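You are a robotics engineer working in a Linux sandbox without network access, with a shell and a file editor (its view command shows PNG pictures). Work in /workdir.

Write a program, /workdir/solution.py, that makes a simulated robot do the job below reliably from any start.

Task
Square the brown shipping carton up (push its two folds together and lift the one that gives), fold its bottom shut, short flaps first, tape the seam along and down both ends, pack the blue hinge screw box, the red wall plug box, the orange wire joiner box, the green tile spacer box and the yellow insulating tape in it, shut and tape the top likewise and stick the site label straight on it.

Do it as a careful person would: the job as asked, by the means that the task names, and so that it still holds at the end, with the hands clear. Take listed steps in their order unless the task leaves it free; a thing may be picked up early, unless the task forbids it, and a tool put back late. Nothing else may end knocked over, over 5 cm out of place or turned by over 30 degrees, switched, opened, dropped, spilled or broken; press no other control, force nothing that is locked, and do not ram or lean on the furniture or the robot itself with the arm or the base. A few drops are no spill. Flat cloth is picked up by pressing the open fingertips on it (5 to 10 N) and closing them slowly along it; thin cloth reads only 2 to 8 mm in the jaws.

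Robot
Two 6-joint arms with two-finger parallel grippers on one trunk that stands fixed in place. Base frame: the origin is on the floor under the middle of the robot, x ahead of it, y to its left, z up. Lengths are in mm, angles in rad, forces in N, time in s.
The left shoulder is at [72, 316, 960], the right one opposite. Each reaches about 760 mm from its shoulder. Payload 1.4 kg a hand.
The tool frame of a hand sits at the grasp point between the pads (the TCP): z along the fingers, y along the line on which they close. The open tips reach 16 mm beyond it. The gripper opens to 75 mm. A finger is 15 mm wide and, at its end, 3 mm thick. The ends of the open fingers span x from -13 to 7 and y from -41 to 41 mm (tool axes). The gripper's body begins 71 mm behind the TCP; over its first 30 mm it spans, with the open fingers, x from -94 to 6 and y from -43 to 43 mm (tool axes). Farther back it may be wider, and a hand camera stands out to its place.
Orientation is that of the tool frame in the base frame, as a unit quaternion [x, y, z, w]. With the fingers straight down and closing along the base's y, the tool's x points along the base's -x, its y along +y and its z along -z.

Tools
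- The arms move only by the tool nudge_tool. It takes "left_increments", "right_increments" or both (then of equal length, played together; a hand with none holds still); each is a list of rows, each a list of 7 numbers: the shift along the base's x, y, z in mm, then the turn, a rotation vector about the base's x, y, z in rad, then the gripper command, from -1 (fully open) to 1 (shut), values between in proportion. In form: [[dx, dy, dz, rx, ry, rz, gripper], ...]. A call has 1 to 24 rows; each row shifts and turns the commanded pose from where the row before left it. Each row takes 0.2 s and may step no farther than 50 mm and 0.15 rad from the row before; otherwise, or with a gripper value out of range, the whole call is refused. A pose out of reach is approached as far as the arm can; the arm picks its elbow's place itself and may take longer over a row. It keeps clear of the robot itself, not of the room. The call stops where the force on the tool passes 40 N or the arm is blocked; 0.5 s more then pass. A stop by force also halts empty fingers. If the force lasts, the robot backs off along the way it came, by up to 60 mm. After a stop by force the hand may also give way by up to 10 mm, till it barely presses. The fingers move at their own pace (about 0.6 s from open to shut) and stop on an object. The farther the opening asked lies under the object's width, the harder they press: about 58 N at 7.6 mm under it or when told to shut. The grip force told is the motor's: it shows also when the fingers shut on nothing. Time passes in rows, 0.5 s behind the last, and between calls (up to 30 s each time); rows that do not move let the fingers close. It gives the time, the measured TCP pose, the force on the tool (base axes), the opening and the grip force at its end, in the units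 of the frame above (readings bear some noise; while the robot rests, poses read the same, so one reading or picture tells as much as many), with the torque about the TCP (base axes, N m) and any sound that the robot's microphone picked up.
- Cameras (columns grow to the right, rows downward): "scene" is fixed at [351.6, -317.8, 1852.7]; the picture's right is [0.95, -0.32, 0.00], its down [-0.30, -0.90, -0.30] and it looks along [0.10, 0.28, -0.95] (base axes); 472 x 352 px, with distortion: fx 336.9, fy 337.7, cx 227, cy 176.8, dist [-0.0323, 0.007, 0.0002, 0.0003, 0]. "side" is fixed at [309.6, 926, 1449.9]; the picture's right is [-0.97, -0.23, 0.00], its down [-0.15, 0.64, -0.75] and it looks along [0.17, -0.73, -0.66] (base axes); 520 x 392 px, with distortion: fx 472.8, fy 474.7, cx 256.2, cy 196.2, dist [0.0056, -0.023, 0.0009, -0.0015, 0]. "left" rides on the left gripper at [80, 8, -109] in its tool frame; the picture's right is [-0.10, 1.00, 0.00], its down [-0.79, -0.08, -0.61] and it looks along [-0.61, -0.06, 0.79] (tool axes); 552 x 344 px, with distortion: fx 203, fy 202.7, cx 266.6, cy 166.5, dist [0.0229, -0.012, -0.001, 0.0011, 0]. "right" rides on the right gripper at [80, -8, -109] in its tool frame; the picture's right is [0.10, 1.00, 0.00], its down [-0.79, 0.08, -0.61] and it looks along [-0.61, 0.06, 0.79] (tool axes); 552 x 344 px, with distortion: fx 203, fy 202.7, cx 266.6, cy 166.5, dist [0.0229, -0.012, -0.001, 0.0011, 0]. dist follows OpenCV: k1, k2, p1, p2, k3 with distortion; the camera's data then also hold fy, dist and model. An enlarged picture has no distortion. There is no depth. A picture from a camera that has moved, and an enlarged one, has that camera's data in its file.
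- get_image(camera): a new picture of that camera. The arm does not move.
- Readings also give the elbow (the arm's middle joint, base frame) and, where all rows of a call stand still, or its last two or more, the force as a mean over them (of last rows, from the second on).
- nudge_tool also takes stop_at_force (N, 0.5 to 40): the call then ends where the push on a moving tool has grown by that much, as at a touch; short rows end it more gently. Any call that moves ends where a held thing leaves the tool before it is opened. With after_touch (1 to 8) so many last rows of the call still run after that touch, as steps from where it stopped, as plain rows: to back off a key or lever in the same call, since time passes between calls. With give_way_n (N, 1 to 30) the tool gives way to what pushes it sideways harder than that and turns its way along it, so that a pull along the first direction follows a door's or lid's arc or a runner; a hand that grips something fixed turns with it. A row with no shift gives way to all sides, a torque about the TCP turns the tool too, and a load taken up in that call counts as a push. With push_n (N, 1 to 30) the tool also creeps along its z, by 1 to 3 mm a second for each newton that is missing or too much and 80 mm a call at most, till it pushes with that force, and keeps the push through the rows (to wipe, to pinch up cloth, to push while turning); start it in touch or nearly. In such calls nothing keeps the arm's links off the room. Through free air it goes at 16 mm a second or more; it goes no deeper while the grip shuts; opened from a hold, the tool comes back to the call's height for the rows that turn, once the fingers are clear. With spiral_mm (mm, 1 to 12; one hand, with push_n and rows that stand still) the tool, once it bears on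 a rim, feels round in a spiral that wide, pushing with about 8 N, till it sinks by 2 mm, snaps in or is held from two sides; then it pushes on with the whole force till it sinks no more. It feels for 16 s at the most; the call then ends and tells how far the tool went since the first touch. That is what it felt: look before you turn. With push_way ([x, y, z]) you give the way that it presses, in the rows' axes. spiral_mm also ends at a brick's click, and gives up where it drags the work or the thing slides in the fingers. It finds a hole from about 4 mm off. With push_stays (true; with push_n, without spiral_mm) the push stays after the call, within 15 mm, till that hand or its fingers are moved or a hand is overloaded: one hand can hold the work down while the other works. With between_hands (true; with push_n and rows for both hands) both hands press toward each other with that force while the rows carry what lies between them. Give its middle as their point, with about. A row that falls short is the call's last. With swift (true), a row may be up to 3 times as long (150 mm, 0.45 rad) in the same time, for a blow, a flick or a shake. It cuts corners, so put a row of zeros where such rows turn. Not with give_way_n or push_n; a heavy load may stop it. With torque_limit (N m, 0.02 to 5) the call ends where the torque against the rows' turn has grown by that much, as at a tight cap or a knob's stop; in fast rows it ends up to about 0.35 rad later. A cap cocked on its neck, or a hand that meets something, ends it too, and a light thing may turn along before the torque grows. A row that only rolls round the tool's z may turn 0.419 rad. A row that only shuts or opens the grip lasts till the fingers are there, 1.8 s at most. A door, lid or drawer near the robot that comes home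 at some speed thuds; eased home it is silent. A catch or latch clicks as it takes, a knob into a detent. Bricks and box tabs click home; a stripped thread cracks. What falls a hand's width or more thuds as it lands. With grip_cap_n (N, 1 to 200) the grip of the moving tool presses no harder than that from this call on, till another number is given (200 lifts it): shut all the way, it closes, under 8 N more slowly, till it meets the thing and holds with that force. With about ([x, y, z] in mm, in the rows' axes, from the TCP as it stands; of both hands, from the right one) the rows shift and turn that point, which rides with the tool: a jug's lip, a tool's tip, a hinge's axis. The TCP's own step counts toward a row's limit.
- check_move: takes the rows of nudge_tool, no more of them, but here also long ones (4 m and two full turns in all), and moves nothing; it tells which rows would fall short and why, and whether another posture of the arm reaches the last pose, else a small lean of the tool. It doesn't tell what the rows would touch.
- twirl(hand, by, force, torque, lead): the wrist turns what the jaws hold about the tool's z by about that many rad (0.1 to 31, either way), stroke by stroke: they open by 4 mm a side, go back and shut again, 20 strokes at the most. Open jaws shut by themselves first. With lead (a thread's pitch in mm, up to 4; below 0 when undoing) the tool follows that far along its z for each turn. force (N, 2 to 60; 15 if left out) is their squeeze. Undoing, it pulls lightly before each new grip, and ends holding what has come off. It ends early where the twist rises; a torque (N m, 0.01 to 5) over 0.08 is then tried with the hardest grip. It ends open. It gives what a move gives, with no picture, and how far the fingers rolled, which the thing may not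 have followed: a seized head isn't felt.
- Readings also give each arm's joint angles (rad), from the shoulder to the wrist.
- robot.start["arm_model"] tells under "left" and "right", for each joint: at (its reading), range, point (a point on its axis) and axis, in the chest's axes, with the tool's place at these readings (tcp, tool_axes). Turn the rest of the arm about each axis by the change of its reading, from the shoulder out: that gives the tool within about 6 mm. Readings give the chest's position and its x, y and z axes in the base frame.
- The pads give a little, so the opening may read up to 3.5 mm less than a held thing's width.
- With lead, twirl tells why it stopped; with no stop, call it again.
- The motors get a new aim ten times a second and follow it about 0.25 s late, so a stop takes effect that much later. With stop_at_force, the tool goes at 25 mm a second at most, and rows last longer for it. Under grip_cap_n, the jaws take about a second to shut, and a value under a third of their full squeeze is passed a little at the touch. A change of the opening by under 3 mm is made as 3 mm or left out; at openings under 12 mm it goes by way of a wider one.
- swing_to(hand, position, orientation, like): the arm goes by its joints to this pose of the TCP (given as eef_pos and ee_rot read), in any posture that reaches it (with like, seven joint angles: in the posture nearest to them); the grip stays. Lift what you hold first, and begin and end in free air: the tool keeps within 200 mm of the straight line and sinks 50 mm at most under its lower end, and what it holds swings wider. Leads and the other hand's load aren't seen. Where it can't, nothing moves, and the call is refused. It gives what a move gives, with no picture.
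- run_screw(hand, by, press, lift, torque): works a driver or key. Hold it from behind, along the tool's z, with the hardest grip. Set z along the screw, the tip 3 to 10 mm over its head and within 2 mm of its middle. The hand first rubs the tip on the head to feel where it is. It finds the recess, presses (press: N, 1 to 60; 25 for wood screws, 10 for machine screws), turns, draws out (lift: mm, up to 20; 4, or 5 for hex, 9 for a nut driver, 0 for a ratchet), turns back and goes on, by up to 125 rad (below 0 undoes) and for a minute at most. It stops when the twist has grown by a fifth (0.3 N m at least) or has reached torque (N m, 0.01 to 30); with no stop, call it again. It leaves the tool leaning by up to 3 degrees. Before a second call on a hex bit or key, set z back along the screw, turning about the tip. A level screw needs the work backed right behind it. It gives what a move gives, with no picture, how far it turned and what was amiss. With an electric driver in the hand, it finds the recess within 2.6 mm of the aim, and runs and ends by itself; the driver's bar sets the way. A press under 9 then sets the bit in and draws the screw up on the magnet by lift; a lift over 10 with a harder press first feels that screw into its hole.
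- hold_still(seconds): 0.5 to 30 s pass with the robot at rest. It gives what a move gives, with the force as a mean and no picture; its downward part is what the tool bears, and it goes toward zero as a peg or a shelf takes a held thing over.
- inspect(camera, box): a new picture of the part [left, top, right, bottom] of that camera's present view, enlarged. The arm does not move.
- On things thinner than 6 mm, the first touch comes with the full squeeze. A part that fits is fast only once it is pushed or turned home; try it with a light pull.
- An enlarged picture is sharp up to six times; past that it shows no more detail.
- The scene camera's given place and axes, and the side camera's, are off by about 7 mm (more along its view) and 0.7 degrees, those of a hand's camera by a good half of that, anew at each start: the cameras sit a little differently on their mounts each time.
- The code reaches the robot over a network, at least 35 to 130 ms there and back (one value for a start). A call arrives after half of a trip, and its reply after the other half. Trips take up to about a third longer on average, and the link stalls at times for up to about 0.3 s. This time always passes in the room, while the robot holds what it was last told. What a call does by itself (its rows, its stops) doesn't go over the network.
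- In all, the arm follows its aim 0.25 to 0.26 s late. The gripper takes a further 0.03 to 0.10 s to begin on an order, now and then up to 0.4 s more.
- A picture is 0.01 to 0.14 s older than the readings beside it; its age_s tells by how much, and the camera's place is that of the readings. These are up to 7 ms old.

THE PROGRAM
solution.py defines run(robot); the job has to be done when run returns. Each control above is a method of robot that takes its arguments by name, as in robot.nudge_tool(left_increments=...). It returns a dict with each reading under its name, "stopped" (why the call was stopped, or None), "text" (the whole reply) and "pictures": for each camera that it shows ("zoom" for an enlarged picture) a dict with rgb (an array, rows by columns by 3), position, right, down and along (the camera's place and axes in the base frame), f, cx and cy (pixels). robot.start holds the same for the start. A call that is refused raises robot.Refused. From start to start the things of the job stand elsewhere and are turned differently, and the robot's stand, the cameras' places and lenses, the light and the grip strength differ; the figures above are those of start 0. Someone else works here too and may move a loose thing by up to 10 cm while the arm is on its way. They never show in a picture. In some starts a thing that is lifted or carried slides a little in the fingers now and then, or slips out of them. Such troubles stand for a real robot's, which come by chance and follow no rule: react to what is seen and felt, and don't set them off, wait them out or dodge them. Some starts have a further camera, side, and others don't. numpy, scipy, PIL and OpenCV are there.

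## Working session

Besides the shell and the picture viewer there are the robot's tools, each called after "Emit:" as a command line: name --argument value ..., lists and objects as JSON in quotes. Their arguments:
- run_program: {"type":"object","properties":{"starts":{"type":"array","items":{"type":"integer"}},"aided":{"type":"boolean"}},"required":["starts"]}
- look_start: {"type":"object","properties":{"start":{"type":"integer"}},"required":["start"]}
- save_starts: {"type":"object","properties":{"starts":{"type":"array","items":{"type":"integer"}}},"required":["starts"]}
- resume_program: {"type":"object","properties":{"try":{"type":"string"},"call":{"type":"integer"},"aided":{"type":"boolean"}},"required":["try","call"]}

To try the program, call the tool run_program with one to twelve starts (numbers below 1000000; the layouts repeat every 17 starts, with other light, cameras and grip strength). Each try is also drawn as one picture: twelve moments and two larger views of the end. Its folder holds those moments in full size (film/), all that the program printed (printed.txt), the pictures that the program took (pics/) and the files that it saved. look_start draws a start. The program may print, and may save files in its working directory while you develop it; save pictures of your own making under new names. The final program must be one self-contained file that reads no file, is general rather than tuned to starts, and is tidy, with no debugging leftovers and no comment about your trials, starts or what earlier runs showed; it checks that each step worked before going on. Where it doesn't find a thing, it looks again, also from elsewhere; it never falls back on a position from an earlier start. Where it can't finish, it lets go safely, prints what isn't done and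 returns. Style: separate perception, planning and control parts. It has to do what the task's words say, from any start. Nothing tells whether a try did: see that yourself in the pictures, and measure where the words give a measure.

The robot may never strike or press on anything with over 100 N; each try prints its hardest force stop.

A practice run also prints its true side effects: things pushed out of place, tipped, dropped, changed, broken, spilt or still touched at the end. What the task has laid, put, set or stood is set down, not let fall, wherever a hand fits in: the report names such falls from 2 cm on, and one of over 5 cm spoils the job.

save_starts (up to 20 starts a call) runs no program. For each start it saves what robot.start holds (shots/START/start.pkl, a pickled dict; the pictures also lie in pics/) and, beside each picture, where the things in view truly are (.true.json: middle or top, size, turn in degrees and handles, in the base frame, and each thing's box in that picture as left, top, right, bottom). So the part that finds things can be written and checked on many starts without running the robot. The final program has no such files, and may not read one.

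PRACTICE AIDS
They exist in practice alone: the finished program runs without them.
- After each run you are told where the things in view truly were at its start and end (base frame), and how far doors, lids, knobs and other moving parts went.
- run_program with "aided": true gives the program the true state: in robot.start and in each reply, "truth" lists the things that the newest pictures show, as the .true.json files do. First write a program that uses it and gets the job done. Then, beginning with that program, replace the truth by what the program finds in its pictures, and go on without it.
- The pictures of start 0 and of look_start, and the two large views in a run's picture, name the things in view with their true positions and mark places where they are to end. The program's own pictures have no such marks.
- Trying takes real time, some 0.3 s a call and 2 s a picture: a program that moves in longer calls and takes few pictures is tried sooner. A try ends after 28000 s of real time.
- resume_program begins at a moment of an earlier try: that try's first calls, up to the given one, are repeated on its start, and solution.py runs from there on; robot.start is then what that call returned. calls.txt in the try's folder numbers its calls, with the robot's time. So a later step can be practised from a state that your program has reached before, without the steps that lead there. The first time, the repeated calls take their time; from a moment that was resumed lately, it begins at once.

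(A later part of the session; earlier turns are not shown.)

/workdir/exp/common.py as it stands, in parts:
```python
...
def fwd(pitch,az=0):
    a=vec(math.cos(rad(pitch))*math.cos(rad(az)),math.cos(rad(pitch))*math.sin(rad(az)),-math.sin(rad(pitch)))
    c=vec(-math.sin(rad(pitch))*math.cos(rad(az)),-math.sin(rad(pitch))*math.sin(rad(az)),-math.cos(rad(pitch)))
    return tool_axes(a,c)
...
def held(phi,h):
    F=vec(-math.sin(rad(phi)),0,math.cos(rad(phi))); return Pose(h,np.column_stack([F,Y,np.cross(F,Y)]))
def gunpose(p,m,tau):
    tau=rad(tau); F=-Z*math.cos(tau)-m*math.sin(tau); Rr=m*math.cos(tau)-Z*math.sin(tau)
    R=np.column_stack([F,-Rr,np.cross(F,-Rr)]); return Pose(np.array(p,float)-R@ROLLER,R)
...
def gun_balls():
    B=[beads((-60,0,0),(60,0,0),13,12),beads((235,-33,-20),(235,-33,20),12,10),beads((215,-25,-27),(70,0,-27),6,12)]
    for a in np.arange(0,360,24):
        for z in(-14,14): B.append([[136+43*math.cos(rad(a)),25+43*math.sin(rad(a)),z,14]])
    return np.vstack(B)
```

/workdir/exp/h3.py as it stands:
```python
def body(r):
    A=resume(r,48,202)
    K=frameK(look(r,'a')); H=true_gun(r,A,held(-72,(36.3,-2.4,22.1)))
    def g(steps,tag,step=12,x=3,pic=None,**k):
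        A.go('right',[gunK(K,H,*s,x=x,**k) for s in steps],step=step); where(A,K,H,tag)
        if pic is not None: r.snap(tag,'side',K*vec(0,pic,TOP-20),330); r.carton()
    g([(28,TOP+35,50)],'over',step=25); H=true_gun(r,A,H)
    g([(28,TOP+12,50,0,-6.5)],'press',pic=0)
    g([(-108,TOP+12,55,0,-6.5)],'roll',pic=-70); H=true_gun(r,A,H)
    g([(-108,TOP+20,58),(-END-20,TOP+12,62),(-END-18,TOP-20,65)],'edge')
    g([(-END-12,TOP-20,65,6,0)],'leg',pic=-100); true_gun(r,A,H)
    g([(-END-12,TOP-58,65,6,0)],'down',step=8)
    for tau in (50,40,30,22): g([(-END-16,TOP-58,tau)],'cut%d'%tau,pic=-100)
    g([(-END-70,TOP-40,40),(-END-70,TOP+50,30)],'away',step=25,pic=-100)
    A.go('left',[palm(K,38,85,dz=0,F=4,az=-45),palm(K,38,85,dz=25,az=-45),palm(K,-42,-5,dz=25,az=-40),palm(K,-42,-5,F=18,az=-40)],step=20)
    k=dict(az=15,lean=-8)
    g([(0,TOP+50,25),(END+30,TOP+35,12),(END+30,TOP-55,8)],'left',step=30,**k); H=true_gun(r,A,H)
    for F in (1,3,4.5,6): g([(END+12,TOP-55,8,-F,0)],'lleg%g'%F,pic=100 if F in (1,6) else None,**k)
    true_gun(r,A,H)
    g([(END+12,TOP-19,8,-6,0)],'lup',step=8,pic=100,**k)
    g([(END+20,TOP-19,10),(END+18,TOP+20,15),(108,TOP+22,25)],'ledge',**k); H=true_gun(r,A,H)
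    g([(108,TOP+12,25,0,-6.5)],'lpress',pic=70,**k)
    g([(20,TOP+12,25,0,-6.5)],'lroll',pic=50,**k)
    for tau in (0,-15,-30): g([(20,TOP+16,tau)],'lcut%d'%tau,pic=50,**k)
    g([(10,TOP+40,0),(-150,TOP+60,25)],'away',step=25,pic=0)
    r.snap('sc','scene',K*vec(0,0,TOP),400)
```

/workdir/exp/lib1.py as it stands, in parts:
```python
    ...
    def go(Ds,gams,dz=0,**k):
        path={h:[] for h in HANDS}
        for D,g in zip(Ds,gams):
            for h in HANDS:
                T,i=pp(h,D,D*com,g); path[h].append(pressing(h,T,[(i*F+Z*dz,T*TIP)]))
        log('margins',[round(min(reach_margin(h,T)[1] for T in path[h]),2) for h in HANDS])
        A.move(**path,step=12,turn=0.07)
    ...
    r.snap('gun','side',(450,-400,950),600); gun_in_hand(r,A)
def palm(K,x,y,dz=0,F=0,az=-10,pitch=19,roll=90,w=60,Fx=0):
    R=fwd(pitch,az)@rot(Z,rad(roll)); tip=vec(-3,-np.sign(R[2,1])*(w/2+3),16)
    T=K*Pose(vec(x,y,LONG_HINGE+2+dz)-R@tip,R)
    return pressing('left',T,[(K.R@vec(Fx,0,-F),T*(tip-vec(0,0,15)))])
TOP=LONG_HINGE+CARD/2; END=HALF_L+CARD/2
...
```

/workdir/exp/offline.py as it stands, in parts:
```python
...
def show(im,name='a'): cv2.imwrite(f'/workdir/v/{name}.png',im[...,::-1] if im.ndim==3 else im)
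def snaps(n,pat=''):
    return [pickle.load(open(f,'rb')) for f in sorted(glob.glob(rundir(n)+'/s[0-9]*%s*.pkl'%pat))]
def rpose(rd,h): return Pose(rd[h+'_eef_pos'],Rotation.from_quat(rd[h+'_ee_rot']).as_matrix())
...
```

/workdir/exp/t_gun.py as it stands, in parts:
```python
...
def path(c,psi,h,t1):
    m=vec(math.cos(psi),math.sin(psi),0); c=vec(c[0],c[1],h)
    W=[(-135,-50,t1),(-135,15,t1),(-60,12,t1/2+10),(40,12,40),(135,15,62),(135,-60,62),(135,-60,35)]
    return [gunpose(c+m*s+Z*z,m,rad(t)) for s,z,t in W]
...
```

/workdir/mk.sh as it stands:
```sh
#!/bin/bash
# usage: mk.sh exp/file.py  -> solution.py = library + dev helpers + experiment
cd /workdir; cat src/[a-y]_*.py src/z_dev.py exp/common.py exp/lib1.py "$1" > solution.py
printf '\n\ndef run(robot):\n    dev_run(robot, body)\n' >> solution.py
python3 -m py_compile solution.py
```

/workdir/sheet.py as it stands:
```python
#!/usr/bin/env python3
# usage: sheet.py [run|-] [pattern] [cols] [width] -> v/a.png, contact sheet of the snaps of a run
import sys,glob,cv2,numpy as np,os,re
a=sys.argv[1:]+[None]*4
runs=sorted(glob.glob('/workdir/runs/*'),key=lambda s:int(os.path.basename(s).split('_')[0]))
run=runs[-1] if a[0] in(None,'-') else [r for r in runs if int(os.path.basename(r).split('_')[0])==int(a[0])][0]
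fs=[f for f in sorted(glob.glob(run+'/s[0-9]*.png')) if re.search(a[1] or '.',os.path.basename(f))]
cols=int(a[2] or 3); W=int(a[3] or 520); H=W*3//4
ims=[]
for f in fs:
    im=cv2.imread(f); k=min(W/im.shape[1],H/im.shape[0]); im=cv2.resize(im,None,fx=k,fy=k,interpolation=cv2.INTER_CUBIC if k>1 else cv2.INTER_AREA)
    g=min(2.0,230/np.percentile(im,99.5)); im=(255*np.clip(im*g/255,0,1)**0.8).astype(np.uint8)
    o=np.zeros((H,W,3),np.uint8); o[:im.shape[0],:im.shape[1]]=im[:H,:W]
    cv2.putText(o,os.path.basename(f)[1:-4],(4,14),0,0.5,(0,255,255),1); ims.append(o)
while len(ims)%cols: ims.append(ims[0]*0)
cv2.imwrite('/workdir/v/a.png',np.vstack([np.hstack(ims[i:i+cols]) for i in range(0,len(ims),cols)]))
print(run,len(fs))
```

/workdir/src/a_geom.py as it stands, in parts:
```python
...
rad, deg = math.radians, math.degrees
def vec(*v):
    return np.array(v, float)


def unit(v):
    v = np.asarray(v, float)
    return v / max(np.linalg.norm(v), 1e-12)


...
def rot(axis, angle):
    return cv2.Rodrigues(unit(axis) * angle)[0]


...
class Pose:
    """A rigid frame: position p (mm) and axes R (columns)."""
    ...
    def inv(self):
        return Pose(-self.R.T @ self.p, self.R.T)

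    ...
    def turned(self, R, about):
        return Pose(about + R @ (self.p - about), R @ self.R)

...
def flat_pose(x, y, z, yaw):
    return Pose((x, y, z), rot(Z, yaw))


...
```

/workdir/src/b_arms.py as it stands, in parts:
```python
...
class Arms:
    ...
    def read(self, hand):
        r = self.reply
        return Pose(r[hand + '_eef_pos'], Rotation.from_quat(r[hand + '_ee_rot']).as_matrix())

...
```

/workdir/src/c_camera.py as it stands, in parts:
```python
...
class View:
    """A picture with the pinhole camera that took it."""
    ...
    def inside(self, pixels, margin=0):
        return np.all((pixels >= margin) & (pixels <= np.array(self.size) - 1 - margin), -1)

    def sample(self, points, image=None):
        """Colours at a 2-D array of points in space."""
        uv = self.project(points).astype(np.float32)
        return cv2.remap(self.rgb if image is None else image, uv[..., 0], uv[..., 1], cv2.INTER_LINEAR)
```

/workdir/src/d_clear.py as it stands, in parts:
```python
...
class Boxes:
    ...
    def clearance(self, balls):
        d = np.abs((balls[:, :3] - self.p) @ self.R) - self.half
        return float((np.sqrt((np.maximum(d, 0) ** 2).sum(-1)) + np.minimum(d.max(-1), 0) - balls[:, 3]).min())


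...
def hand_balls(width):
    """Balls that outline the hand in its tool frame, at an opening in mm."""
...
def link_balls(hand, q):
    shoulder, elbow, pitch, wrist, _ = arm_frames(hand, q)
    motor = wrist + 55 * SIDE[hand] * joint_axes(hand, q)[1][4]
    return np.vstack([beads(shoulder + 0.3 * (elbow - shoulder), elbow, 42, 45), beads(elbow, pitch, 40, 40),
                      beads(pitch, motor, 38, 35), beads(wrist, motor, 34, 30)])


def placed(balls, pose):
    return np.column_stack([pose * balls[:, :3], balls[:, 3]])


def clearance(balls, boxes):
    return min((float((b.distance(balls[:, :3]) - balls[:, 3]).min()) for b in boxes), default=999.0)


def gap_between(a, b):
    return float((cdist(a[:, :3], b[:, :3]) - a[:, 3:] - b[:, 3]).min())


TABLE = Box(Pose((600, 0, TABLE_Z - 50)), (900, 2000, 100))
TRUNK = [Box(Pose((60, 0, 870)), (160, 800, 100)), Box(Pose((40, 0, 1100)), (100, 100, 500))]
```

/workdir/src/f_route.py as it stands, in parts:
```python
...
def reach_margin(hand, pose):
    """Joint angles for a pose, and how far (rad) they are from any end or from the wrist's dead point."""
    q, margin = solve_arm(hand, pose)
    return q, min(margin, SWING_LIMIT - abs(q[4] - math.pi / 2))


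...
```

```bash
cd /workdir; cat > /tmp/r.py <<'E'
import sys; sys.path.insert(0,'/workdir')
exec(open('/workdir/exp/offline.py').read())
exec(open('/workdir/exp/common.py').read()); exec(open('/workdir/exp/lib1.py').read())
import itertools
H=held(-71,(32,-5.7,24)); gb=placed(gun_balls(),H)
def balls(h,T,w,extra=None):
    q,m=reach_margin(h,T); B=[placed(hand_balls(w),T),link_balls(h,q)]
    if extra is not None: B.append(placed(extra,T))
    return np.vstack(B),m
for Kx,Kz in ((437,876),(437,793),(470,876),(470,793)):
  K=flat_pose(Kx,-24,Kz,0)
  for az,lean,tau in ((15,-8,8),(15,0,12),(10,0,16),(25,0,12)):
    def gk(y,z,tau): return K*gunpose((0,y,z),-Y,tau).turned(rot(Z,rad(az))@rot(Y,rad(lean)),vec(0,y,z))*H.inv()
    Rs=[balls('right',gk(*s),22,gb) for s in ((END+14,TOP-58,tau),(END+14,TOP-15,tau),(60,TOP+12,25))]
    RB=np.vstack([b for b,m in Rs]); res=[]
    for x,y,a,p,ro in itertools.product((-45,),(-70,-40,-10,20),(-40,-20,0,15),(19,35),(90,-90,0,)):
        R=fwd(p,a)@rot(Z,rad(ro)); T=K*Pose(vec(x,y,TOP)-R@vec(0,0,16),R)
        B,m=balls('left',T,0)
        if m<0.1: continue
        c=clearance(B[B[:,2]>0],TRUNK+[TABLE]); 
        hb=K.inv()*B[:,:3]; inside=(abs(hb[:,0])<89)&(abs(hb[:,1])<124)&(hb[:,2]-B[:,3]<TOP-6)
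        if c<10 or inside.any(): continue
        res.append((round(gap_between(B,RB)),x,y,a,p,ro,round(m,2),round(c)))
    print(Kx,Kz,az,lean,tau,'m %.2f'%min(m for b,m in Rs),sorted(res)[::-1][:4])
E
python3 /tmp/r.py
```

```text
437 876 15 -8 8 m 0.70 [(43, -45, -70, 0, 19, 90, np.float64(0.37), 18), (37, -45, -40, 0, 19, 90, np.float64(0.39), 24), (37, -45, -70, 15, 19, 90, np.float64(0.24), 16), (32, -45, -40, 15, 19, 90, np.float64(0.24), 24)]
437 876 15 0 12 m 0.67 [(72, -45, -70, 0, 19, 90, np.float64(0.37), 18), (71, -45, -70, 15, 19, 90, np.float64(0.24), 16), (66, -45, -70, -20, 19, 90, np.float64(0.69), 28), (65, -45, -40, 0, 19, 90, np.float64(0.39), 24)]
437 876 10 0 16 m 0.76 [(69, -45, -70, 15, 19, 90, np.float64(0.24), 16), (69, -45, -70, 0, 19, 90, np.float64(0.37), 18), (63, -45, -40, 0, 19, 90, np.float64(0.39), 24), (63, -45, -70, -20, 19, 90, np.float64(0.69), 28)]
437 876 25 0 12 m 0.76 [(74, -45, -70, 0, 19, 90, np.float64(0.37), 18), (73, -45, -70, 15, 19, 90, np.float64(0.24), 16), (72, -45, -40, -20, 19, 90, np.float64(0.72), 35), (71, -45, -70, -20, 19, 90, np.float64(0.69), 28)]
437 793 15 -8 8 m 0.70 [(29, -45, -70, -20, 19, 90, np.float64(0.69), 13), (26, -45, -70, 15, 19, 90, np.float64(0.24), 18), (26, -45, -70, 0, 19, 90, np.float64(0.37), 18), (24, -45, -10, 0, 19, 90, np.float64(0.41), 27)]
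437 793 15 0 12 m 0.88 [(72, -45, -70, 0, 19, 90, np.float64(0.37), 18), (65, -45, -40, 0, 19, 90, np.float64(0.39), 24), (63, -45, -70, 15, 19, 90, np.float64(0.24), 18), (61, -45, -70, -20, 19, 90, np.float64(0.69), 13)]
437 793 10 0 16 m 0.83 [(69, -45, -70, 0, 19, 90, np.float64(0.37), 18), (63, -45, -40, 0, 19, 90, np.float64(0.39), 24), (58, -45, -70, -20, 19, 90, np.float64(0.69), 13), (56, -45, -70, 15, 19, 90, np.float64(0.24), 18)]
437 793 25 0 12 m 1.10 [(74, -45, -70, 15, 19, 90, np.float64(0.24), 18), (74, -45, -70, 0, 19, 90, np.float64(0.37), 18), (67, -45, -40, 0, 19, 90, np.float64(0.39), 24), (66, -45, -40, 15, 19, 90, np.float64(0.24), 21)]
470 876 15 -8 8 m 0.77 [(55, -45, -70, 0, 19, 90, np.float64(0.42), 34), (46, -45, -40, 0, 19, 90, np.float64(0.44), 40), (45, -45, -70, 15, 19, 90, np.float64(0.26), 31), (40, -45, -10, 15, 19, 90, np.float64(0.28), 45)]
470 876 15 0 12 m 0.53 [(83, -45, -70, 15, 19, 90, np.float64(0.26), 31), (82, -45, -70, 0, 19, 90, np.float64(0.42), 34), (75, -45, -40, 0, 19, 90, np.float64(0.44), 40), (75, -45, -70, -20, 19, 90, np.float64(0.76), 45)]
470 876 10 0 16 m 0.64 [(79, -45, -70, 15, 19, 90, np.float64(0.26), 31), (79, -45, -70, 0, 19, 90, np.float64(0.42), 34), (73, -45, -70, -20, 19, 90, np.float64(0.76), 45), (72, -45, -40, 15, 19, 90, np.float64(0.27), 38)]
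470 876 25 0 12 m 0.62 [(86, -45, -70, 15, 19, 90, np.float64(0.26), 31), (84, -45, -70, 0, 19, 90, np.float64(0.42), 34), (80, -45, -70, -20, 19, 90, np.float64(0.76), 45), (77, -45, -40, 0, 19, 90, np.float64(0.44), 40)]
470 793 15 -8 8 m 0.77 [(38, -45, -70, -20, 19, 90, np.float64(0.76), 40), (37, -45, -40, 0, 19, 90, np.float64(0.44), 40), (36, -45, -10, 0, 19, 90, np.float64(0.46), 47), (35, -45, -70, 15, 19, 90, np.float64(0.26), 30)]
470 793 15 0 12 m 0.94 [(82, -45, -70, 0, 19, 90, np.float64(0.42), 32), (73, -45, -40, 0, 19, 90, np.float64(0.44), 40), (72, -45, -70, 15, 19, 90, np.float64(0.26), 30), (69, -45, -70, -20, 19, 90, np.float64(0.76), 40)]
470 793 10 0 16 m 0.89 [(79, -45, -70, 0, 19, 90, np.float64(0.42), 32), (71, -45, -40, 0, 19, 90, np.float64(0.44), 40), (67, -45, -70, 15, 19, 90, np.float64(0.26), 30), (67, -45, -70, -20, 19, 90, np.float64(0.76), 40)]
470 793 25 0 12 m 1.08 [(84, -45, -70, 15, 19, 90, np.float64(0.26), 30), (82, -45, -70, 0, 19, 90, np.float64(0.42), 32), (75, -45, -40, 15, 19, 90, np.float64(0.27), 37), (74, -45, -40, 0, 19, 90, np.float64(0.44), 40)]
```

```bash
cd /workdir; cat > /tmp/r.py <<'E'
import sys; sys.path.insert(0,'/workdir')
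exec(open('/workdir/exp/offline.py').read())
exec(open('/workdir/exp/common.py').read()); exec(open('/workdir/exp/lib1.py').read())
import itertools
def balls(h,T,w,extra=None):
    q,m=reach_margin(h,T); B=[placed(hand_balls(w),T),link_balls(h,q)]
    if extra is not None: B.append(placed(extra,T))
    return np.vstack(B),m
for phi in (-61,-71,-81):
 H=held(phi,(32,-5.7,24)); gb=placed(gun_balls(),H)
 for Kx,Kz in ((437,876),(470,876),(470,793)):
  K=flat_pose(Kx,-24,Kz,0)
  for az,lean,tau in ((15,0,12),(25,0,12),(20,8,14)):
    def gk(y,z,tau): return K*gunpose((0,y,z),-Y,tau).turned(rot(Z,rad(az))@rot(Y,rad(lean)),vec(0,y,z))*H.inv()
    Rs=[balls('right',gk(*s),22,gb) for s in ((END+14,TOP-58,tau),(END+14,TOP-15,tau),(100,TOP+12,15),(50,TOP+12,15),(10,TOP+12,10))]
    res=[]
    for x,y,a,p,ro in itertools.product((35,),(-85,-60),(-30,-15,0,15),(19,),(90,-90)):
        T=palm(K,x,y,az=a,roll=ro,w=20)
        B,m=balls('left',T,20)
        if m<0.1: continue
        c=clearance(B,TRUNK+[TABLE]); 
        if c<10: continue
        g=[round(gap_between(B,b)) for b,_ in Rs]
        res.append((min(g),g,y,a,ro,round(float(m),2)))
    print(phi,Kx,Kz,az,lean,tau,'m %.2f'%min(m for b,m in Rs),sorted(res)[::-1][:2])
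E
python3 /tmp/r.py
```

```text
-61 437 876 15 0 12 m -0.13 [(52, [52, 57, 92, 84, 64], -85, 15, 90, 0.26), (32, [32, 57, 71, 69, 56], -60, 15, 90, 0.31)]
-61 437 876 25 0 12 m 0.15 [(53, [53, 83, 93, 83, 63], -85, 15, 90, 0.26), (36, [36, 59, 80, 48, 37], -85, 0, 90, 0.48)]
-61 437 876 20 8 14 m -0.48 [(43, [43, 58, 73, 54, 44], -85, 0, 90, 0.48), (40, [54, 68, 69, 46, 40], -60, 0, 90, 0.5)]
-61 470 876 15 0 12 m -0.24 [(48, [48, 72, 86, 70, 56], -60, 15, 90, 0.34), (37, [46, 69, 82, 48, 37], -85, 0, 90, 0.53)]
-61 470 876 25 0 12 m -0.20 [(48, [48, 72, 89, 70, 53], -60, 15, 90, 0.34), (37, [48, 74, 80, 48, 37], -85, 0, 90, 0.53)]
-61 470 876 20 8 14 m -0.62 [(44, [51, 66, 85, 54, 44], -85, 0, 90, 0.53), (44, [44, 60, 76, 76, 55], -60, 15, 90, 0.34)]
-61 470 793 15 0 12 m 0.69 [(48, [48, 71, 79, 73, 64], -85, 15, 90, 0.25), (36, [36, 49, 61, 48, 37], -85, 0, 90, 0.53)]
-61 470 793 25 0 12 m 0.74 [(50, [50, 73, 85, 78, 63], -85, 15, 90, 0.25), (37, [39, 54, 71, 48, 37], -85, 0, 90, 0.53)]
-61 470 793 20 8 14 m -0.17 [(70, [89, 77, 94, 90, 70], -85, 15, 90, 0.25), (55, [73, 77, 98, 76, 55], -60, 15, 90, 0.34)]
-71 437 876 15 0 12 m 0.67 [(38, [38, 63, 69, 58, 56], -85, 15, 90, 0.26), (25, [25, 38, 50, 48, 37], -85, 0, 90, 0.48)]
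-71 437 876 25 0 12 m 0.76 [(38, [38, 62, 70, 58, 55], -85, 15, 90, 0.26), (26, [26, 41, 57, 48, 37], -85, 0, 90, 0.48)]
-71 437 876 20 8 14 m -0.14 [(48, [58, 48, 66, 76, 55], -60, 15, 90, 0.31), (45, [74, 45, 60, 90, 70], -85, 15, 90, 0.26)]
-71 470 876 15 0 12 m 0.53 [(37, [37, 57, 63, 54, 52], -60, 15, 90, 0.34), (37, [37, 52, 61, 48, 37], -85, 0, 90, 0.53)]
-71 470 876 25 0 12 m 0.62 [(36, [36, 55, 69, 48, 37], -85, 0, 90, 0.53), (35, [35, 56, 64, 57, 53], -60, 15, 90, 0.34)]
-71 470 876 20 8 14 m -0.26 [(55, [71, 61, 77, 76, 55], -60, 15, 90, 0.34), (44, [73, 65, 85, 54, 44], -85, 0, 90, 0.53)]
-71 470 793 15 0 12 m 0.94 [(41, [41, 55, 58, 49, 47], -85, 15, 90, 0.25), (36, [36, 39, 42, 42, 37], -85, 0, 90, 0.53)]
-71 470 793 25 0 12 m 1.08 [(41, [41, 56, 62, 53, 49], -85, 15, 90, 0.25), (32, [32, 41, 50, 48, 37], -85, 0, 90, 0.53)]
-71 470 793 20 8 14 m 0.63 [(70, [76, 92, 96, 86, 70], -85, 15, 90, 0.25), (55, [62, 75, 79, 73, 55], -60, 15, 90, 0.34)]
-81 437 876 15 0 12 m 0.77 [(32, [35, 50, 51, 36, 32], -85, 15, 90, 0.26), (29, [32, 32, 33, 30, 29], -85, 0, 90, 0.48)]
-81 437 876 25 0 12 m 1.01 [(30, [32, 48, 52, 37, 30], -85, 15, 90, 0.26), (28, [28, 33, 38, 37, 37], -85, 0, 90, 0.48)]
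-81 437 876 20 8 14 m 0.67 [(61, [64, 82, 85, 70, 61], -85, 15, 90, 0.26), (49, [53, 64, 67, 55, 49], -60, 15, 90, 0.31)]
-81 470 876 15 0 12 m 0.84 [(37, [41, 45, 45, 39, 37], -85, 0, 90, 0.53), (31, [31, 37, 39, 38, 35], -60, 0, 90, 0.55)]
-81 470 876 25 0 12 m 0.99 [(36, [36, 45, 50, 46, 37], -85, 0, 90, 0.53), (29, [33, 44, 45, 34, 29], -60, 15, 90, 0.34)]
-81 470 876 20 8 14 m 0.50 [(55, [64, 78, 79, 65, 55], -60, 15, 90, 0.34), (44, [67, 79, 82, 54, 44], -85, 0, 90, 0.53)]
-81 470 793 15 0 12 m 0.84 [(24, [45, 49, 44, 29, 24], -85, 15, 90, 0.25), (24, [35, 40, 31, 24, 24], -85, 0, 90, 0.53)]
-81 470 793 25 0 12 m 1.08 [(31, [39, 39, 35, 33, 31], -85, 0, 90, 0.53), (27, [28, 29, 30, 33, 27], -60, 0, 90, 0.55)]
-81 470 793 20 8 14 m 0.99 [(57, [72, 81, 79, 65, 57], -85, 15, 90, 0.25), (46, [62, 66, 63, 52, 46], -60, 15, 90, 0.34)]
```

```bash
cd /workdir; python3 - <<'E'
s=open('exp/lib1.py').read()
s=s.replace("roll=90,w=60,Fx=0):","roll=90,w=60,Fx=0,Fy=0):").replace("K.R@vec(Fx,0,-F)","K.R@vec(Fx,Fy,-F)")
open('exp/lib1.py','w').write(s)
s=open('exp/h3.py').read()
s=s.replace("palm(K,-42,-5,dz=25,az=-40),palm(K,-42,-5,F=18,az=-40)]","palm(K,-42,-55,dz=25,az=-15),palm(K,-42,-55,F=18,az=-15)]").replace("k=dict(az=15,lean=-8)","k=dict(az=18,lean=0)")
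s=s.replace("(END+30,TOP-55,8)","(END+30,TOP-55,12)").replace("TOP-55,8,","TOP-55,12,").replace("TOP-19,8,","TOP-19,12,").replace("TOP-19,10)","TOP-19,12)")
s=s.replace("    for F in (1,3,4.5,6): g(","    A.go('left',palm(K,-42,-55,F=18,az=-15,Fy=3))\n    for F in (1,3,4.5,6): g(")
s=s.replace("for tau in (0,-15,-30): g([(20,TOP+16,tau)],'lcut%d'%tau,pic=50,**k)\n    g([(10,TOP+40,0),(-150,TOP+60,25)],'away',step=25,pic=0)","for tau in (10,-5): g([(20,TOP+16,tau)],'lcut%d'%tau,pic=50,**k)\n    for z in (50,80,110): g([(20,TOP+z,25)],'lift%d'%z,**k)\n    g([(-150,TOP+90,35)],'away',step=25,pic=0)")
open('exp/h3.py','w').write(s)
E
./mk.sh exp/h3.py; ./dry.py 48 202 -v
```

```text
#205 r 0.93 arms gap 218 trunk 69
#207 r 0.80 arms gap 206 trunk 71
#209 r 0.72 arms gap 343 trunk 74
#212 r 0.39 arms gap 398 trunk 76
#213 r 0.29 arms gap 387 trunk 76
#216 r 0.29 arms gap 389 trunk 76
#217 r 0.33 arms gap 351 trunk 74
#219 r 0.70 arms gap 315 trunk 71
#221 r 0.80 arms gap 278 trunk 69
#223 r 0.90 arms gap 246 trunk 69
#225 r 0.72 arms gap 359 trunk 73
#227 l 0.27 arms gap 173 trunk 48
#228 l 0.36 arms gap 198 trunk 47
#229 r 0.11 arms gap 42 trunk 47
#231 l 0.34 arms gap 35 trunk 51
#232 r 0.92 arms gap 25 trunk 51
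#234 r 0.88 arms gap 19 trunk 51
#235 r 0.84 arms gap 15 trunk 51
#236 r 0.80 arms gap 15 trunk 51
#239 r 0.78 arms gap 42 trunk 51
#241 r 0.58 arms gap 79 trunk 51
#243 r 0.99 arms gap 24 trunk 51
#245 r 1.00 arms gap 37 trunk 51
#247 r 0.98 arms gap 68 trunk 51
#249 r 0.70 arms gap 61 trunk 51
#251 r 0.75 arms gap 102 trunk 51
#252 r 0.83 arms gap 128 trunk 51
#253 r 0.58 arms gap 156 trunk 51
#254 r 0.69 arms gap 206 trunk 51
dry done at 256 t 355
```

Emit:
resume_program --try "048_start8" --call 202 --aided true

```text
start 8: the program ran to its end; ended at 365 s after 56 calls; force stops 0; side effects: px carton front bottom is still touched; px gun is still touched; picture: runs/049_start8/film.png
truly, at the start (base frame, mm): brown shipping carton middle [470.0, 0.0, 742.0], turned -90.0 degrees; blue hinge screw box middle [334.0, 324.0, 759.0], turned 128.0 degrees; brown shipping carton inside top [425.0, 0.0, 828.0], turned -90.0 degrees; red wall plug box middle [338.0, 191.0, 760.0], turned 36.0 degrees; orange wire joiner box middle [647.0, 234.0, 758.0], turned 154.0 degrees; green tile spacer box middle [455.0, 246.0, 757.0], turned -9.0 degrees; yellow insulating tape middle [480.0, 332.0, 749.0], turned 23.0 degrees; site label middle [390.0, -515.0, 815.0], turned -90.0 degrees; brown shipping carton back bottom flap middle [376.0, -170.0, 752.0], turned to 0.0 degrees (shut 90.0, open 0.0); brown shipping carton front bottom flap middle [376.0, 0.0, 742.0], turned to 0.0 degrees (shut 90.0, open 0.0); brown shipping carton back wall middle [470.0, -170.0, 752.0], turned to 178.0 degrees (shut 90.0, open 0.0); brown shipping carton left bottom flap middle [380.0, 35.0, 749.0], turned to 0.0 degrees (shut 90.0, open 0.0); brown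 shipping carton left wall middle [470.0, 35.0, 749.0], turned to 2.0 degrees (shut 90.0, open 0.0); brown shipping carton back top flap middle [564.0, -170.0, 752.0], turned to 0.0 degrees (shut 90.0, open 0.0); brown shipping carton right top flap middle [560.0, -205.0, 745.0], turned to -0.0 degrees (shut 90.0, open 0.0); brown shipping carton left top flap middle [560.0, 35.0, 749.0], turned to 0.0 degrees (shut 90.0, open 0.0)
truly, at the end (base frame, mm): brown shipping carton middle [354.0, -20.0, 876.0], turned -90.0 degrees; blue hinge screw box middle [334.0, 324.0, 759.0], turned 128.0 degrees; brown shipping carton inside top [441.0, -21.0, 921.0], turned -90.0 degrees; red wall plug box middle [337.0, 193.0, 760.0], turned 35.0 degrees; orange wire joiner box middle [647.0, 234.0, 758.0], turned 154.0 degrees; green tile spacer box middle [455.0, 246.0, 757.0], turned -9.0 degrees; yellow insulating tape middle [480.0, 332.0, 749.0], turned 23.0 degrees; site label middle [390.0, -515.0, 815.0], turned -90.0 degrees; brown shipping carton front bottom flap middle [397.0, -21.0, 927.0], turned to 90.2 degrees (shut 90.0, open 0.0); brown shipping carton right bottom flap middle [442.0, -103.0, 923.0], turned to 90.0 degrees (shut 90.0, open 0.0); brown shipping carton back bottom flap middle [484.0, -28.0, 927.0], turned to 90.2 degrees (shut 90.0, open 0.0); brown shipping carton right wall middle [440.0, -146.0, 876.0], turned to 87.7 degrees (shut 90.0, open 0.0); brown shipping carton left bottom flap middle [440.0, 55.0, 923.0], turned to 90.0 degrees (shut 90.0, open 0.0); red tape gun middle [439.0, -217.0, 1164.0], turned 89.0 degrees; brown shipping carton back wall middle [528.0, -28.0, 876.0], turned to 92.3 degrees (shut 90.0, open 0.0); brown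 shipping carton front top flap middle [353.0, -20.0, 783.0], turned to -1.2 degrees (shut 90.0, open 0.0)
truly, parts that move: brown shipping carton back bottom flap turns from 90 (shut) to 0 (open) degrees: 0 at the start, 0 to 90.3 on the way, 90.2 at the end; brown shipping carton front bottom flap turns from 90 (shut) to 0 (open) degrees: 0 at the start, 0 to 90.2 on the way, 90.2 at the end; brown shipping carton back wall turns from 90 (shut) to 0 (open) degrees: 178 at the start, 92.2 to 178 on the way, 92.3 at the end; brown shipping carton left bottom flap turns from 90 (shut) to 0 (open) degrees: 0 at the start, 0 to 90 on the way, 90 at the end; brown shipping carton left wall turns from 90 (shut) to 0 (open) degrees: 2 at the start, 2 to 87.8 on the way, 87.8 at the end; brown shipping carton back top flap turns from 90 (shut) to 0 (open) degrees: 0 at the start, 0 to 0 on the way, 0 at the end; brown shipping carton right top flap turns from 90 (shut) to 0 (open) degrees: -0 at the start, -0 to -0 on the way, -0 at the end; brown shipping carton left top flap turns from 90 (shut) to 0 (open) degrees: 0 at the start, 0 to 0 on the way, -0 at the end
```

```bash
cd /workdir; ./lg | grep -v CARTON | cut -c1-220; ./lg | grep CARTON | cut -c1-60 | uniq; ./sheet.py - 'press|roll|leg|cut|lup|away|sc_' 5 384
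```

```text
TRUE carton shear -2 [436.6 -23.9 876.1] x [0.4 100. 0.2] z [-0.3 0.2 -100. ] n 8 res 1.8
true gun age 0 roller [433. -60.6 948.9] H [34. -5.7 24. ] [94.6 -8.5 31.4] phi -71.7 tilt 90 yaw 90.0
 #206 t299 nudge L [466. 66.2 958. ] F[-0.3 0.6 13.2] w58.7 R [426.5 -183.4 1164.7] F[2.4 0.8 -1.4] w21.8
 roller in K over [0.8 25.9 82.2]
true gun age 0 roller [440.3 -0.1 957.6] H [31.6 -11.8 23.9] [94.4 -6.6 32.3] phi -71.1 tilt 91 yaw 89.0
 #208 t302 nudge L [466.1 66.4 958. ] F[0.2 -0.2 11.8] w58.9 R [422.7 -178.5 1146.5] F[-0.7 -0.2 5. ] w21.8 heard: rip
 roller in K press [-3.6 23.9 59. ]
 #210 t305 nudge L [466.1 66.3 958. ] F[-0.5 -0.2 12.5] w58.9 R [421.7 -330.1 1121. ] F[-0.5 1. 0.9] w21.8 heard: rip, rip, rip
 roller in K roll [-8. -108.9 50.8]
true gun age 0 roller [426. -123.9 939.2] H [31.3 -4.7 23.5] [94.8 -3.2 31.6] phi -71.6 tilt 92 yaw 91.0
 #213 t309 nudge L [466.2 66.4 958. ] F[-0.6 1.6 12.2] w58.9 R [423.6 -396.6 1057.7] F[0.9 -0.2 -2.2] w21.8
 roller in K edge [1.4 -142.8 31.4]
 #214 t310 nudge L [466.8 68. 958.1] F[-0.6 2. 13.2] w58.7 R [420.4 -387.5 1056.3] F[-0.9 -6.2 -4.1] w21.8 heard: rip
 roller in K leg [-8.8 -127.6 39.5]
true gun age 0 roller [437.4 -157.8 913.9] H [26.2 -6.9 22.7] [93.4 -3.9 35.4] phi -69.2 tilt 90 yaw 89.0
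 #217 t312 nudge L [466.9 68.2 958.1] F[-0.8 1.3 12.8] w58.9 R [421.3 -387.8 1020.3] F[-1. -4.9 -4.3] w21.8 heard: rip
 roller in K down [-6.6 -128.3 2.7]
 #218 t314 nudge L [466.5 66.5 958.1] F[0.2 0. 12.3] w58.9 R [424. -349.6 1069.9] F[0.7 0.5 -5.9] w21.8
 roller in K cut50 [-0.2 -140. -8.6]
 #220 t316 nudge L [466.5 66.5 958. ] F[-0.1 0.8 13.4] w58.9 R [425.7 -311.3 1098. ] F[-0.2 0.3 -5.2] w21.8
 roller in K cut40 [0.5 -140.3 -10.1]
 #222 t318 nudge L [466.5 66.5 958. ] F[-0.8 -0.4 13.1] w58.9 R [425.9 -271.3 1121.7] F[0.5 -0.4 -4.2] w21.8
 roller in K cut30 [4.5 -144. -8.8]
 #224 t320 nudge L [466.5 66.5 958. ] F[-0.1 -0.4 12.7] w58.9 R [426.5 -238.2 1141.7] F[-1.1 -2.3 -4. ] w21.8
 roller in K cut22 [9.9 -149.4 -0.9]
 #226 t323 nudge L [466.5 66.5 958. ] F[-0.6 0.5 11.8] w58.9 R [424.1 -321.7 1231.4] F[-1.7 0.3 -6.3] w21.8 heard: snap
 roller in K away [2.8 -193.6 101.3]
 #228 t328 nudge L [385.6 -67.8 965.7] F[-0.3 -0.4 8.4] w59.2 R [423.7 -321.5 1231.1] F[-0.3 0.7 -4.9] w21.8
 #229 t330 nudge L [386.2 -68. 962.2] F[-2.3 1.1 17.4] w58.4 R [423.7 -321.5 1231.1] F[-1.1 0. -5.1] w21.8
 #230 t334 nudge L [386.7 -67.2 962.4] F[-1.2 2.6 17.2] w58.4 R [434.1 110.5 1141.4] F[2.4 3.9 -2.1] w21.8
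 roller in K left [-2.5 157. -8.7]
true gun age 0 roller [437. 115.7 858.8] H [38.6 -6.9 26. ] [94.8 -10.4 30. ] phi -72.5 tilt 92 yaw 119.0
 #232 t335 nudge L [387.8 -66.3 961.9] F[-0.7 -1.8 16.8] w58.4 R [434. 110.7 1140.8] F[0.9 1.9 -3. ] w21.8
 #233 t336 nudge L [387.8 -66.5 961.9] F[-0.3 -0.9 17.3] w58.4 R [432.8 91. 1150.8] F[3.3 5.7 -1.3] w21.8
 roller in K lleg1 [-3.2 140.8 -6.7]
 #235 t338 nudge L [387.8 -66.5 961.9] F[-1.2 -1.5 16.3] w58.4 R [432.8 88.9 1149.9] F[1.8 7.8 -1.9] w21.8
 roller in K lleg3 [-2.5 137.5 -7.7]
 #236 t338 nudge L [387.8 -66.5 961.9] F[-0.5 -1.2 16.8] w58.4 R [432.6 87.6 1149.2] F[0.3 6.2 -2. ] w21.8
 roller in K lleg4.5 [-3.3 134.9 -8.6]
 #237 t340 nudge L [387.8 -66.5 961.9] F[-0.6 -1.4 16.6] w58.4 R [432.6 86.8 1148.6] F[0.1 5.4 -4.4] w21.8
 roller in K lleg6 [-3.3 132. -9.3]
true gun age 0 roller [433.4 121.2 870.8] H [36.7 -2.6 25. ] [94.7 -6.4 31.5] phi -71.6 tilt 90 yaw 108.0
 #240 t342 nudge L [387.7 -67.3 962.1] F[-1.2 -1.6 15.9] w58.4 R [431.7 83.4 1177.8] F[-0.1 3.9 -7.6] w22.0
 roller in K lup [-7.4 121.2 19.4]
 #242 t346 nudge L [387.7 -66.8 962. ] F[-0.1 -0.3 16.8] w58.4 R [453.4 -1.3 1215. ] F[3.2 2.8 -1.2] w21.8
 roller in K ledge [-0.6 102.6 68.4]
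true gun age 0 roller [446.8 84.9 946.4] H [36.9 -8.7 26.5] [93.6 -8. 34.2] phi -69.9 tilt 88 yaw 103.0
 #244 t349 nudge L [387.7 -66.8 961.9] F[-0.2 -1.7 17.2] w58.4 R [451.3 -1.5 1205. ] F[-2.1 -1. 0.5] w21.8 heard: rip
 roller in K lpress [-2.2 101.3 58.5]
 #246 t351 nudge L [387.7 -66.8 961.9] F[-2.3 -1.2 15.8] w58.4 R [451.4 -82.3 1202.9] F[2. 2.1 3.3] w21.8 heard: rip, rip
 roller in K lroll [-5.1 23. 57.4]
 #248 t354 nudge L [387.6 -66.8 961.9] F[-1.5 -0.9 17.1] w58.4 R [431.2 -18.3 1224.7] F[-1.7 -2. -6.5] w21.8
 roller in K lcut10 [0.7 19.7 66.9]
 #250 t356 nudge L [387.6 -66.8 961.9] F[-1.5 -0.3 17.2] w58.4 R [409.5 52.1 1217.5] F[-1.5 -3.3 -8. ] w21.8
 roller in K lcut-5 [1.5 19.8 66.4]
 #252 t360 nudge L [387.6 -66.8 961.9] F[-1. -0.2 16.7] w58.4 R [453.6 -86.1 1243.7] F[0.2 0. -3.2] w21.8
 roller in K lift50 [0.8 17.9 97.6]
 #253 t361 nudge L [387.6 -66.8 961.9] F[-1.5 -2. 17.1] w58.4 R [452. -86.9 1275.4] F[-2.7 -1. -7.7] w21.8
 roller in K lift80 [2.1 18.7 129.6]
 #254 t362 nudge L [387.6 -66.8 961.9] F[-1.7 -1.1 16.1] w58.4 R [453.9 -87.6 1306. ] F[-2. -0.7 -6.9] w21.8 heard: snap
 roller in K lift110 [5.4 18.7 160.3]
 #255 t364 nudge L [387.6 -66.7 961.8] F[-1.4 -0.4 16.3] w58.4 R [426.3 -304.4 1262.8] F[1.6 0. -2.8] w21.8
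 roller in K away [0.5 -153.9 134.8]
CARTON carton [350.0, -22.0, 876.0] yaw -89.0 tilt 90 bbf=90
CARTON carton [351.0, -20.0, 878.0] yaw -90.0 tilt 90 bbf=90
CARTON carton [350.0, -21.0, 876.0] yaw -90.0 tilt 90 bbf=90
CARTON carton [354.0, -20.0, 876.0] yaw -90.0 tilt 90 bbf=90
CARTON carton [354.0, -21.0, 877.0] yaw -90.0 tilt 90 bbf=90
CARTON carton [354.0, -20.0, 876.0] yaw -90.0 tilt 90 bbf=90
/workdir/runs/049_start8 17
```

View /workdir/v/a.png

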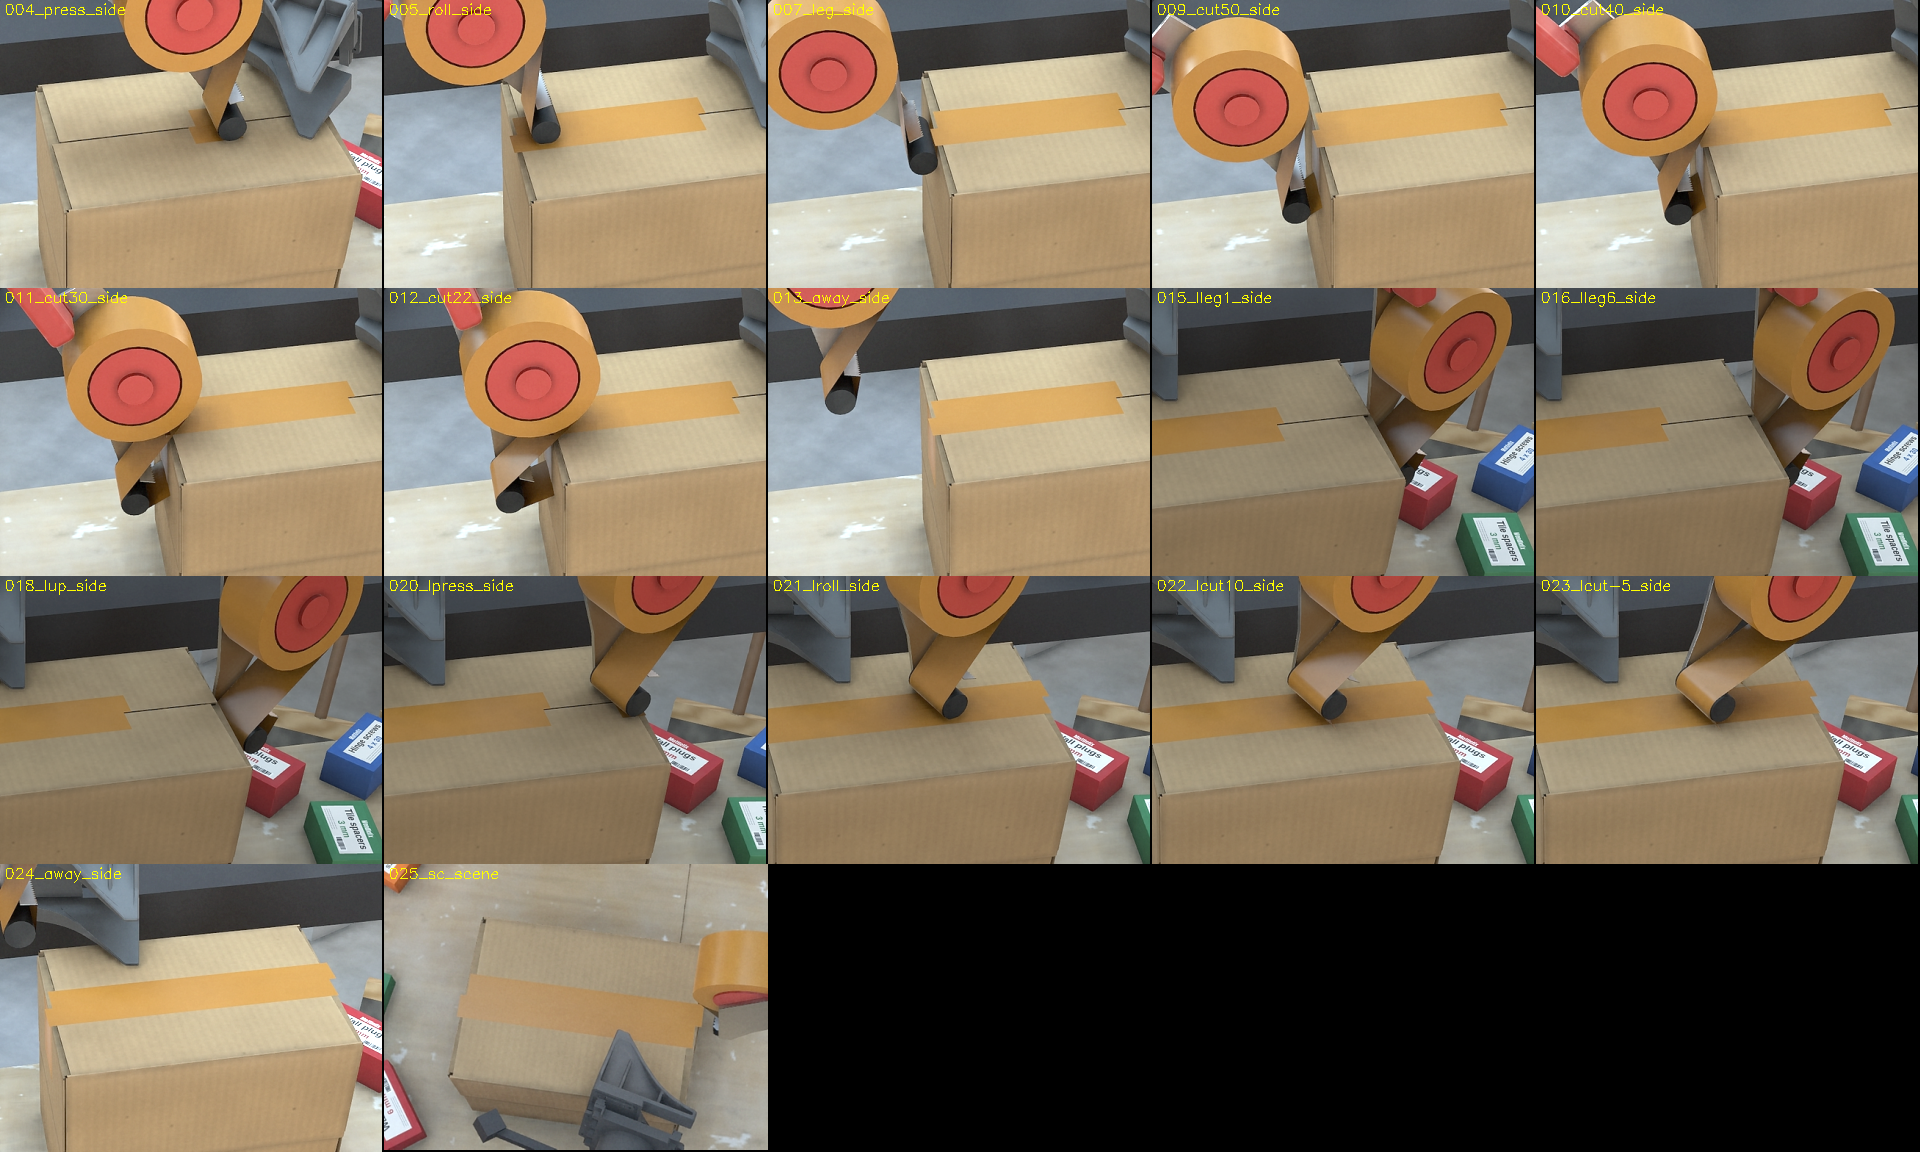

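```bash
cd /workdir
cat > /tmp/w.py <<'E'
import sys; sys.path.insert(0,'/workdir')
exec(open('/workdir/exp/offline.py').read())
exec(open('/workdir/exp/common.py').read())
out=[]
for pat in ('s001_a','s003_g','s008_g'):
    p,l,t=snaps(49,'')[int(pat[1:4])-1]
    V=View(p); g=t['red tape gun']; h=np.array(g['handles'][0],float); c=np.array(g['centre'],float)
    R=Rotation.align_vectors([unit(c-h),rpose(l,'right').R[:,1]],[unit(vec(93.7,17.7,0)),Y],weights=[100,1])[0].as_matrix()
    G=Pose(h,R); print(R[:,2])
    s=-np.sign(R[0,2])
    us=np.arange(120,270,0.3); vs=np.arange(50,-80,-0.3)
    P=np.stack(np.broadcast_arrays(us[None,:],vs[:,None],s*27.),-1)
    im=V.sample(G*P).copy()
    for u in range(120,270,20): cv2.line(im,(int((u-120)/.3),0),(int((u-120)/.3),8),(0,255,0),1); cv2.putText(im,str(u),(int((u-120)/.3),20),0,.4,(0,255,0))
    for v in range(-80,50,20): cv2.line(im,(0,int((50-v)/.3)),(8,int((50-v)/.3)),(0,255,0),1); cv2.putText(im,str(v),(10,int((50-v)/.3)),0,.4,(0,255,0))
    cv2.circle(im,(int(115/.3),int(83/.3)),40,(0,255,0),1)
    out.append(im)
show(np.hstack(out))
E
ls runs/049*/s*.png | head -9; python3 /tmp/w.py
```

```text
runs/049_start8/s001_a_side.png
runs/049_start8/s002_g_side.png
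runs/049_start8/s003_g_side.png
runs/049_start8/s004_press_side.png
runs/049_start8/s005_roll_side.png
runs/049_start8/s006_g_side.png
runs/049_start8/s007_leg_side.png
runs/049_start8/s008_g_side.png
runs/049_start8/s009_cut50_side.png
[ 1. -0. -0.]
[ 1. -0. -0.]
[ 1. -0. -0.]
```

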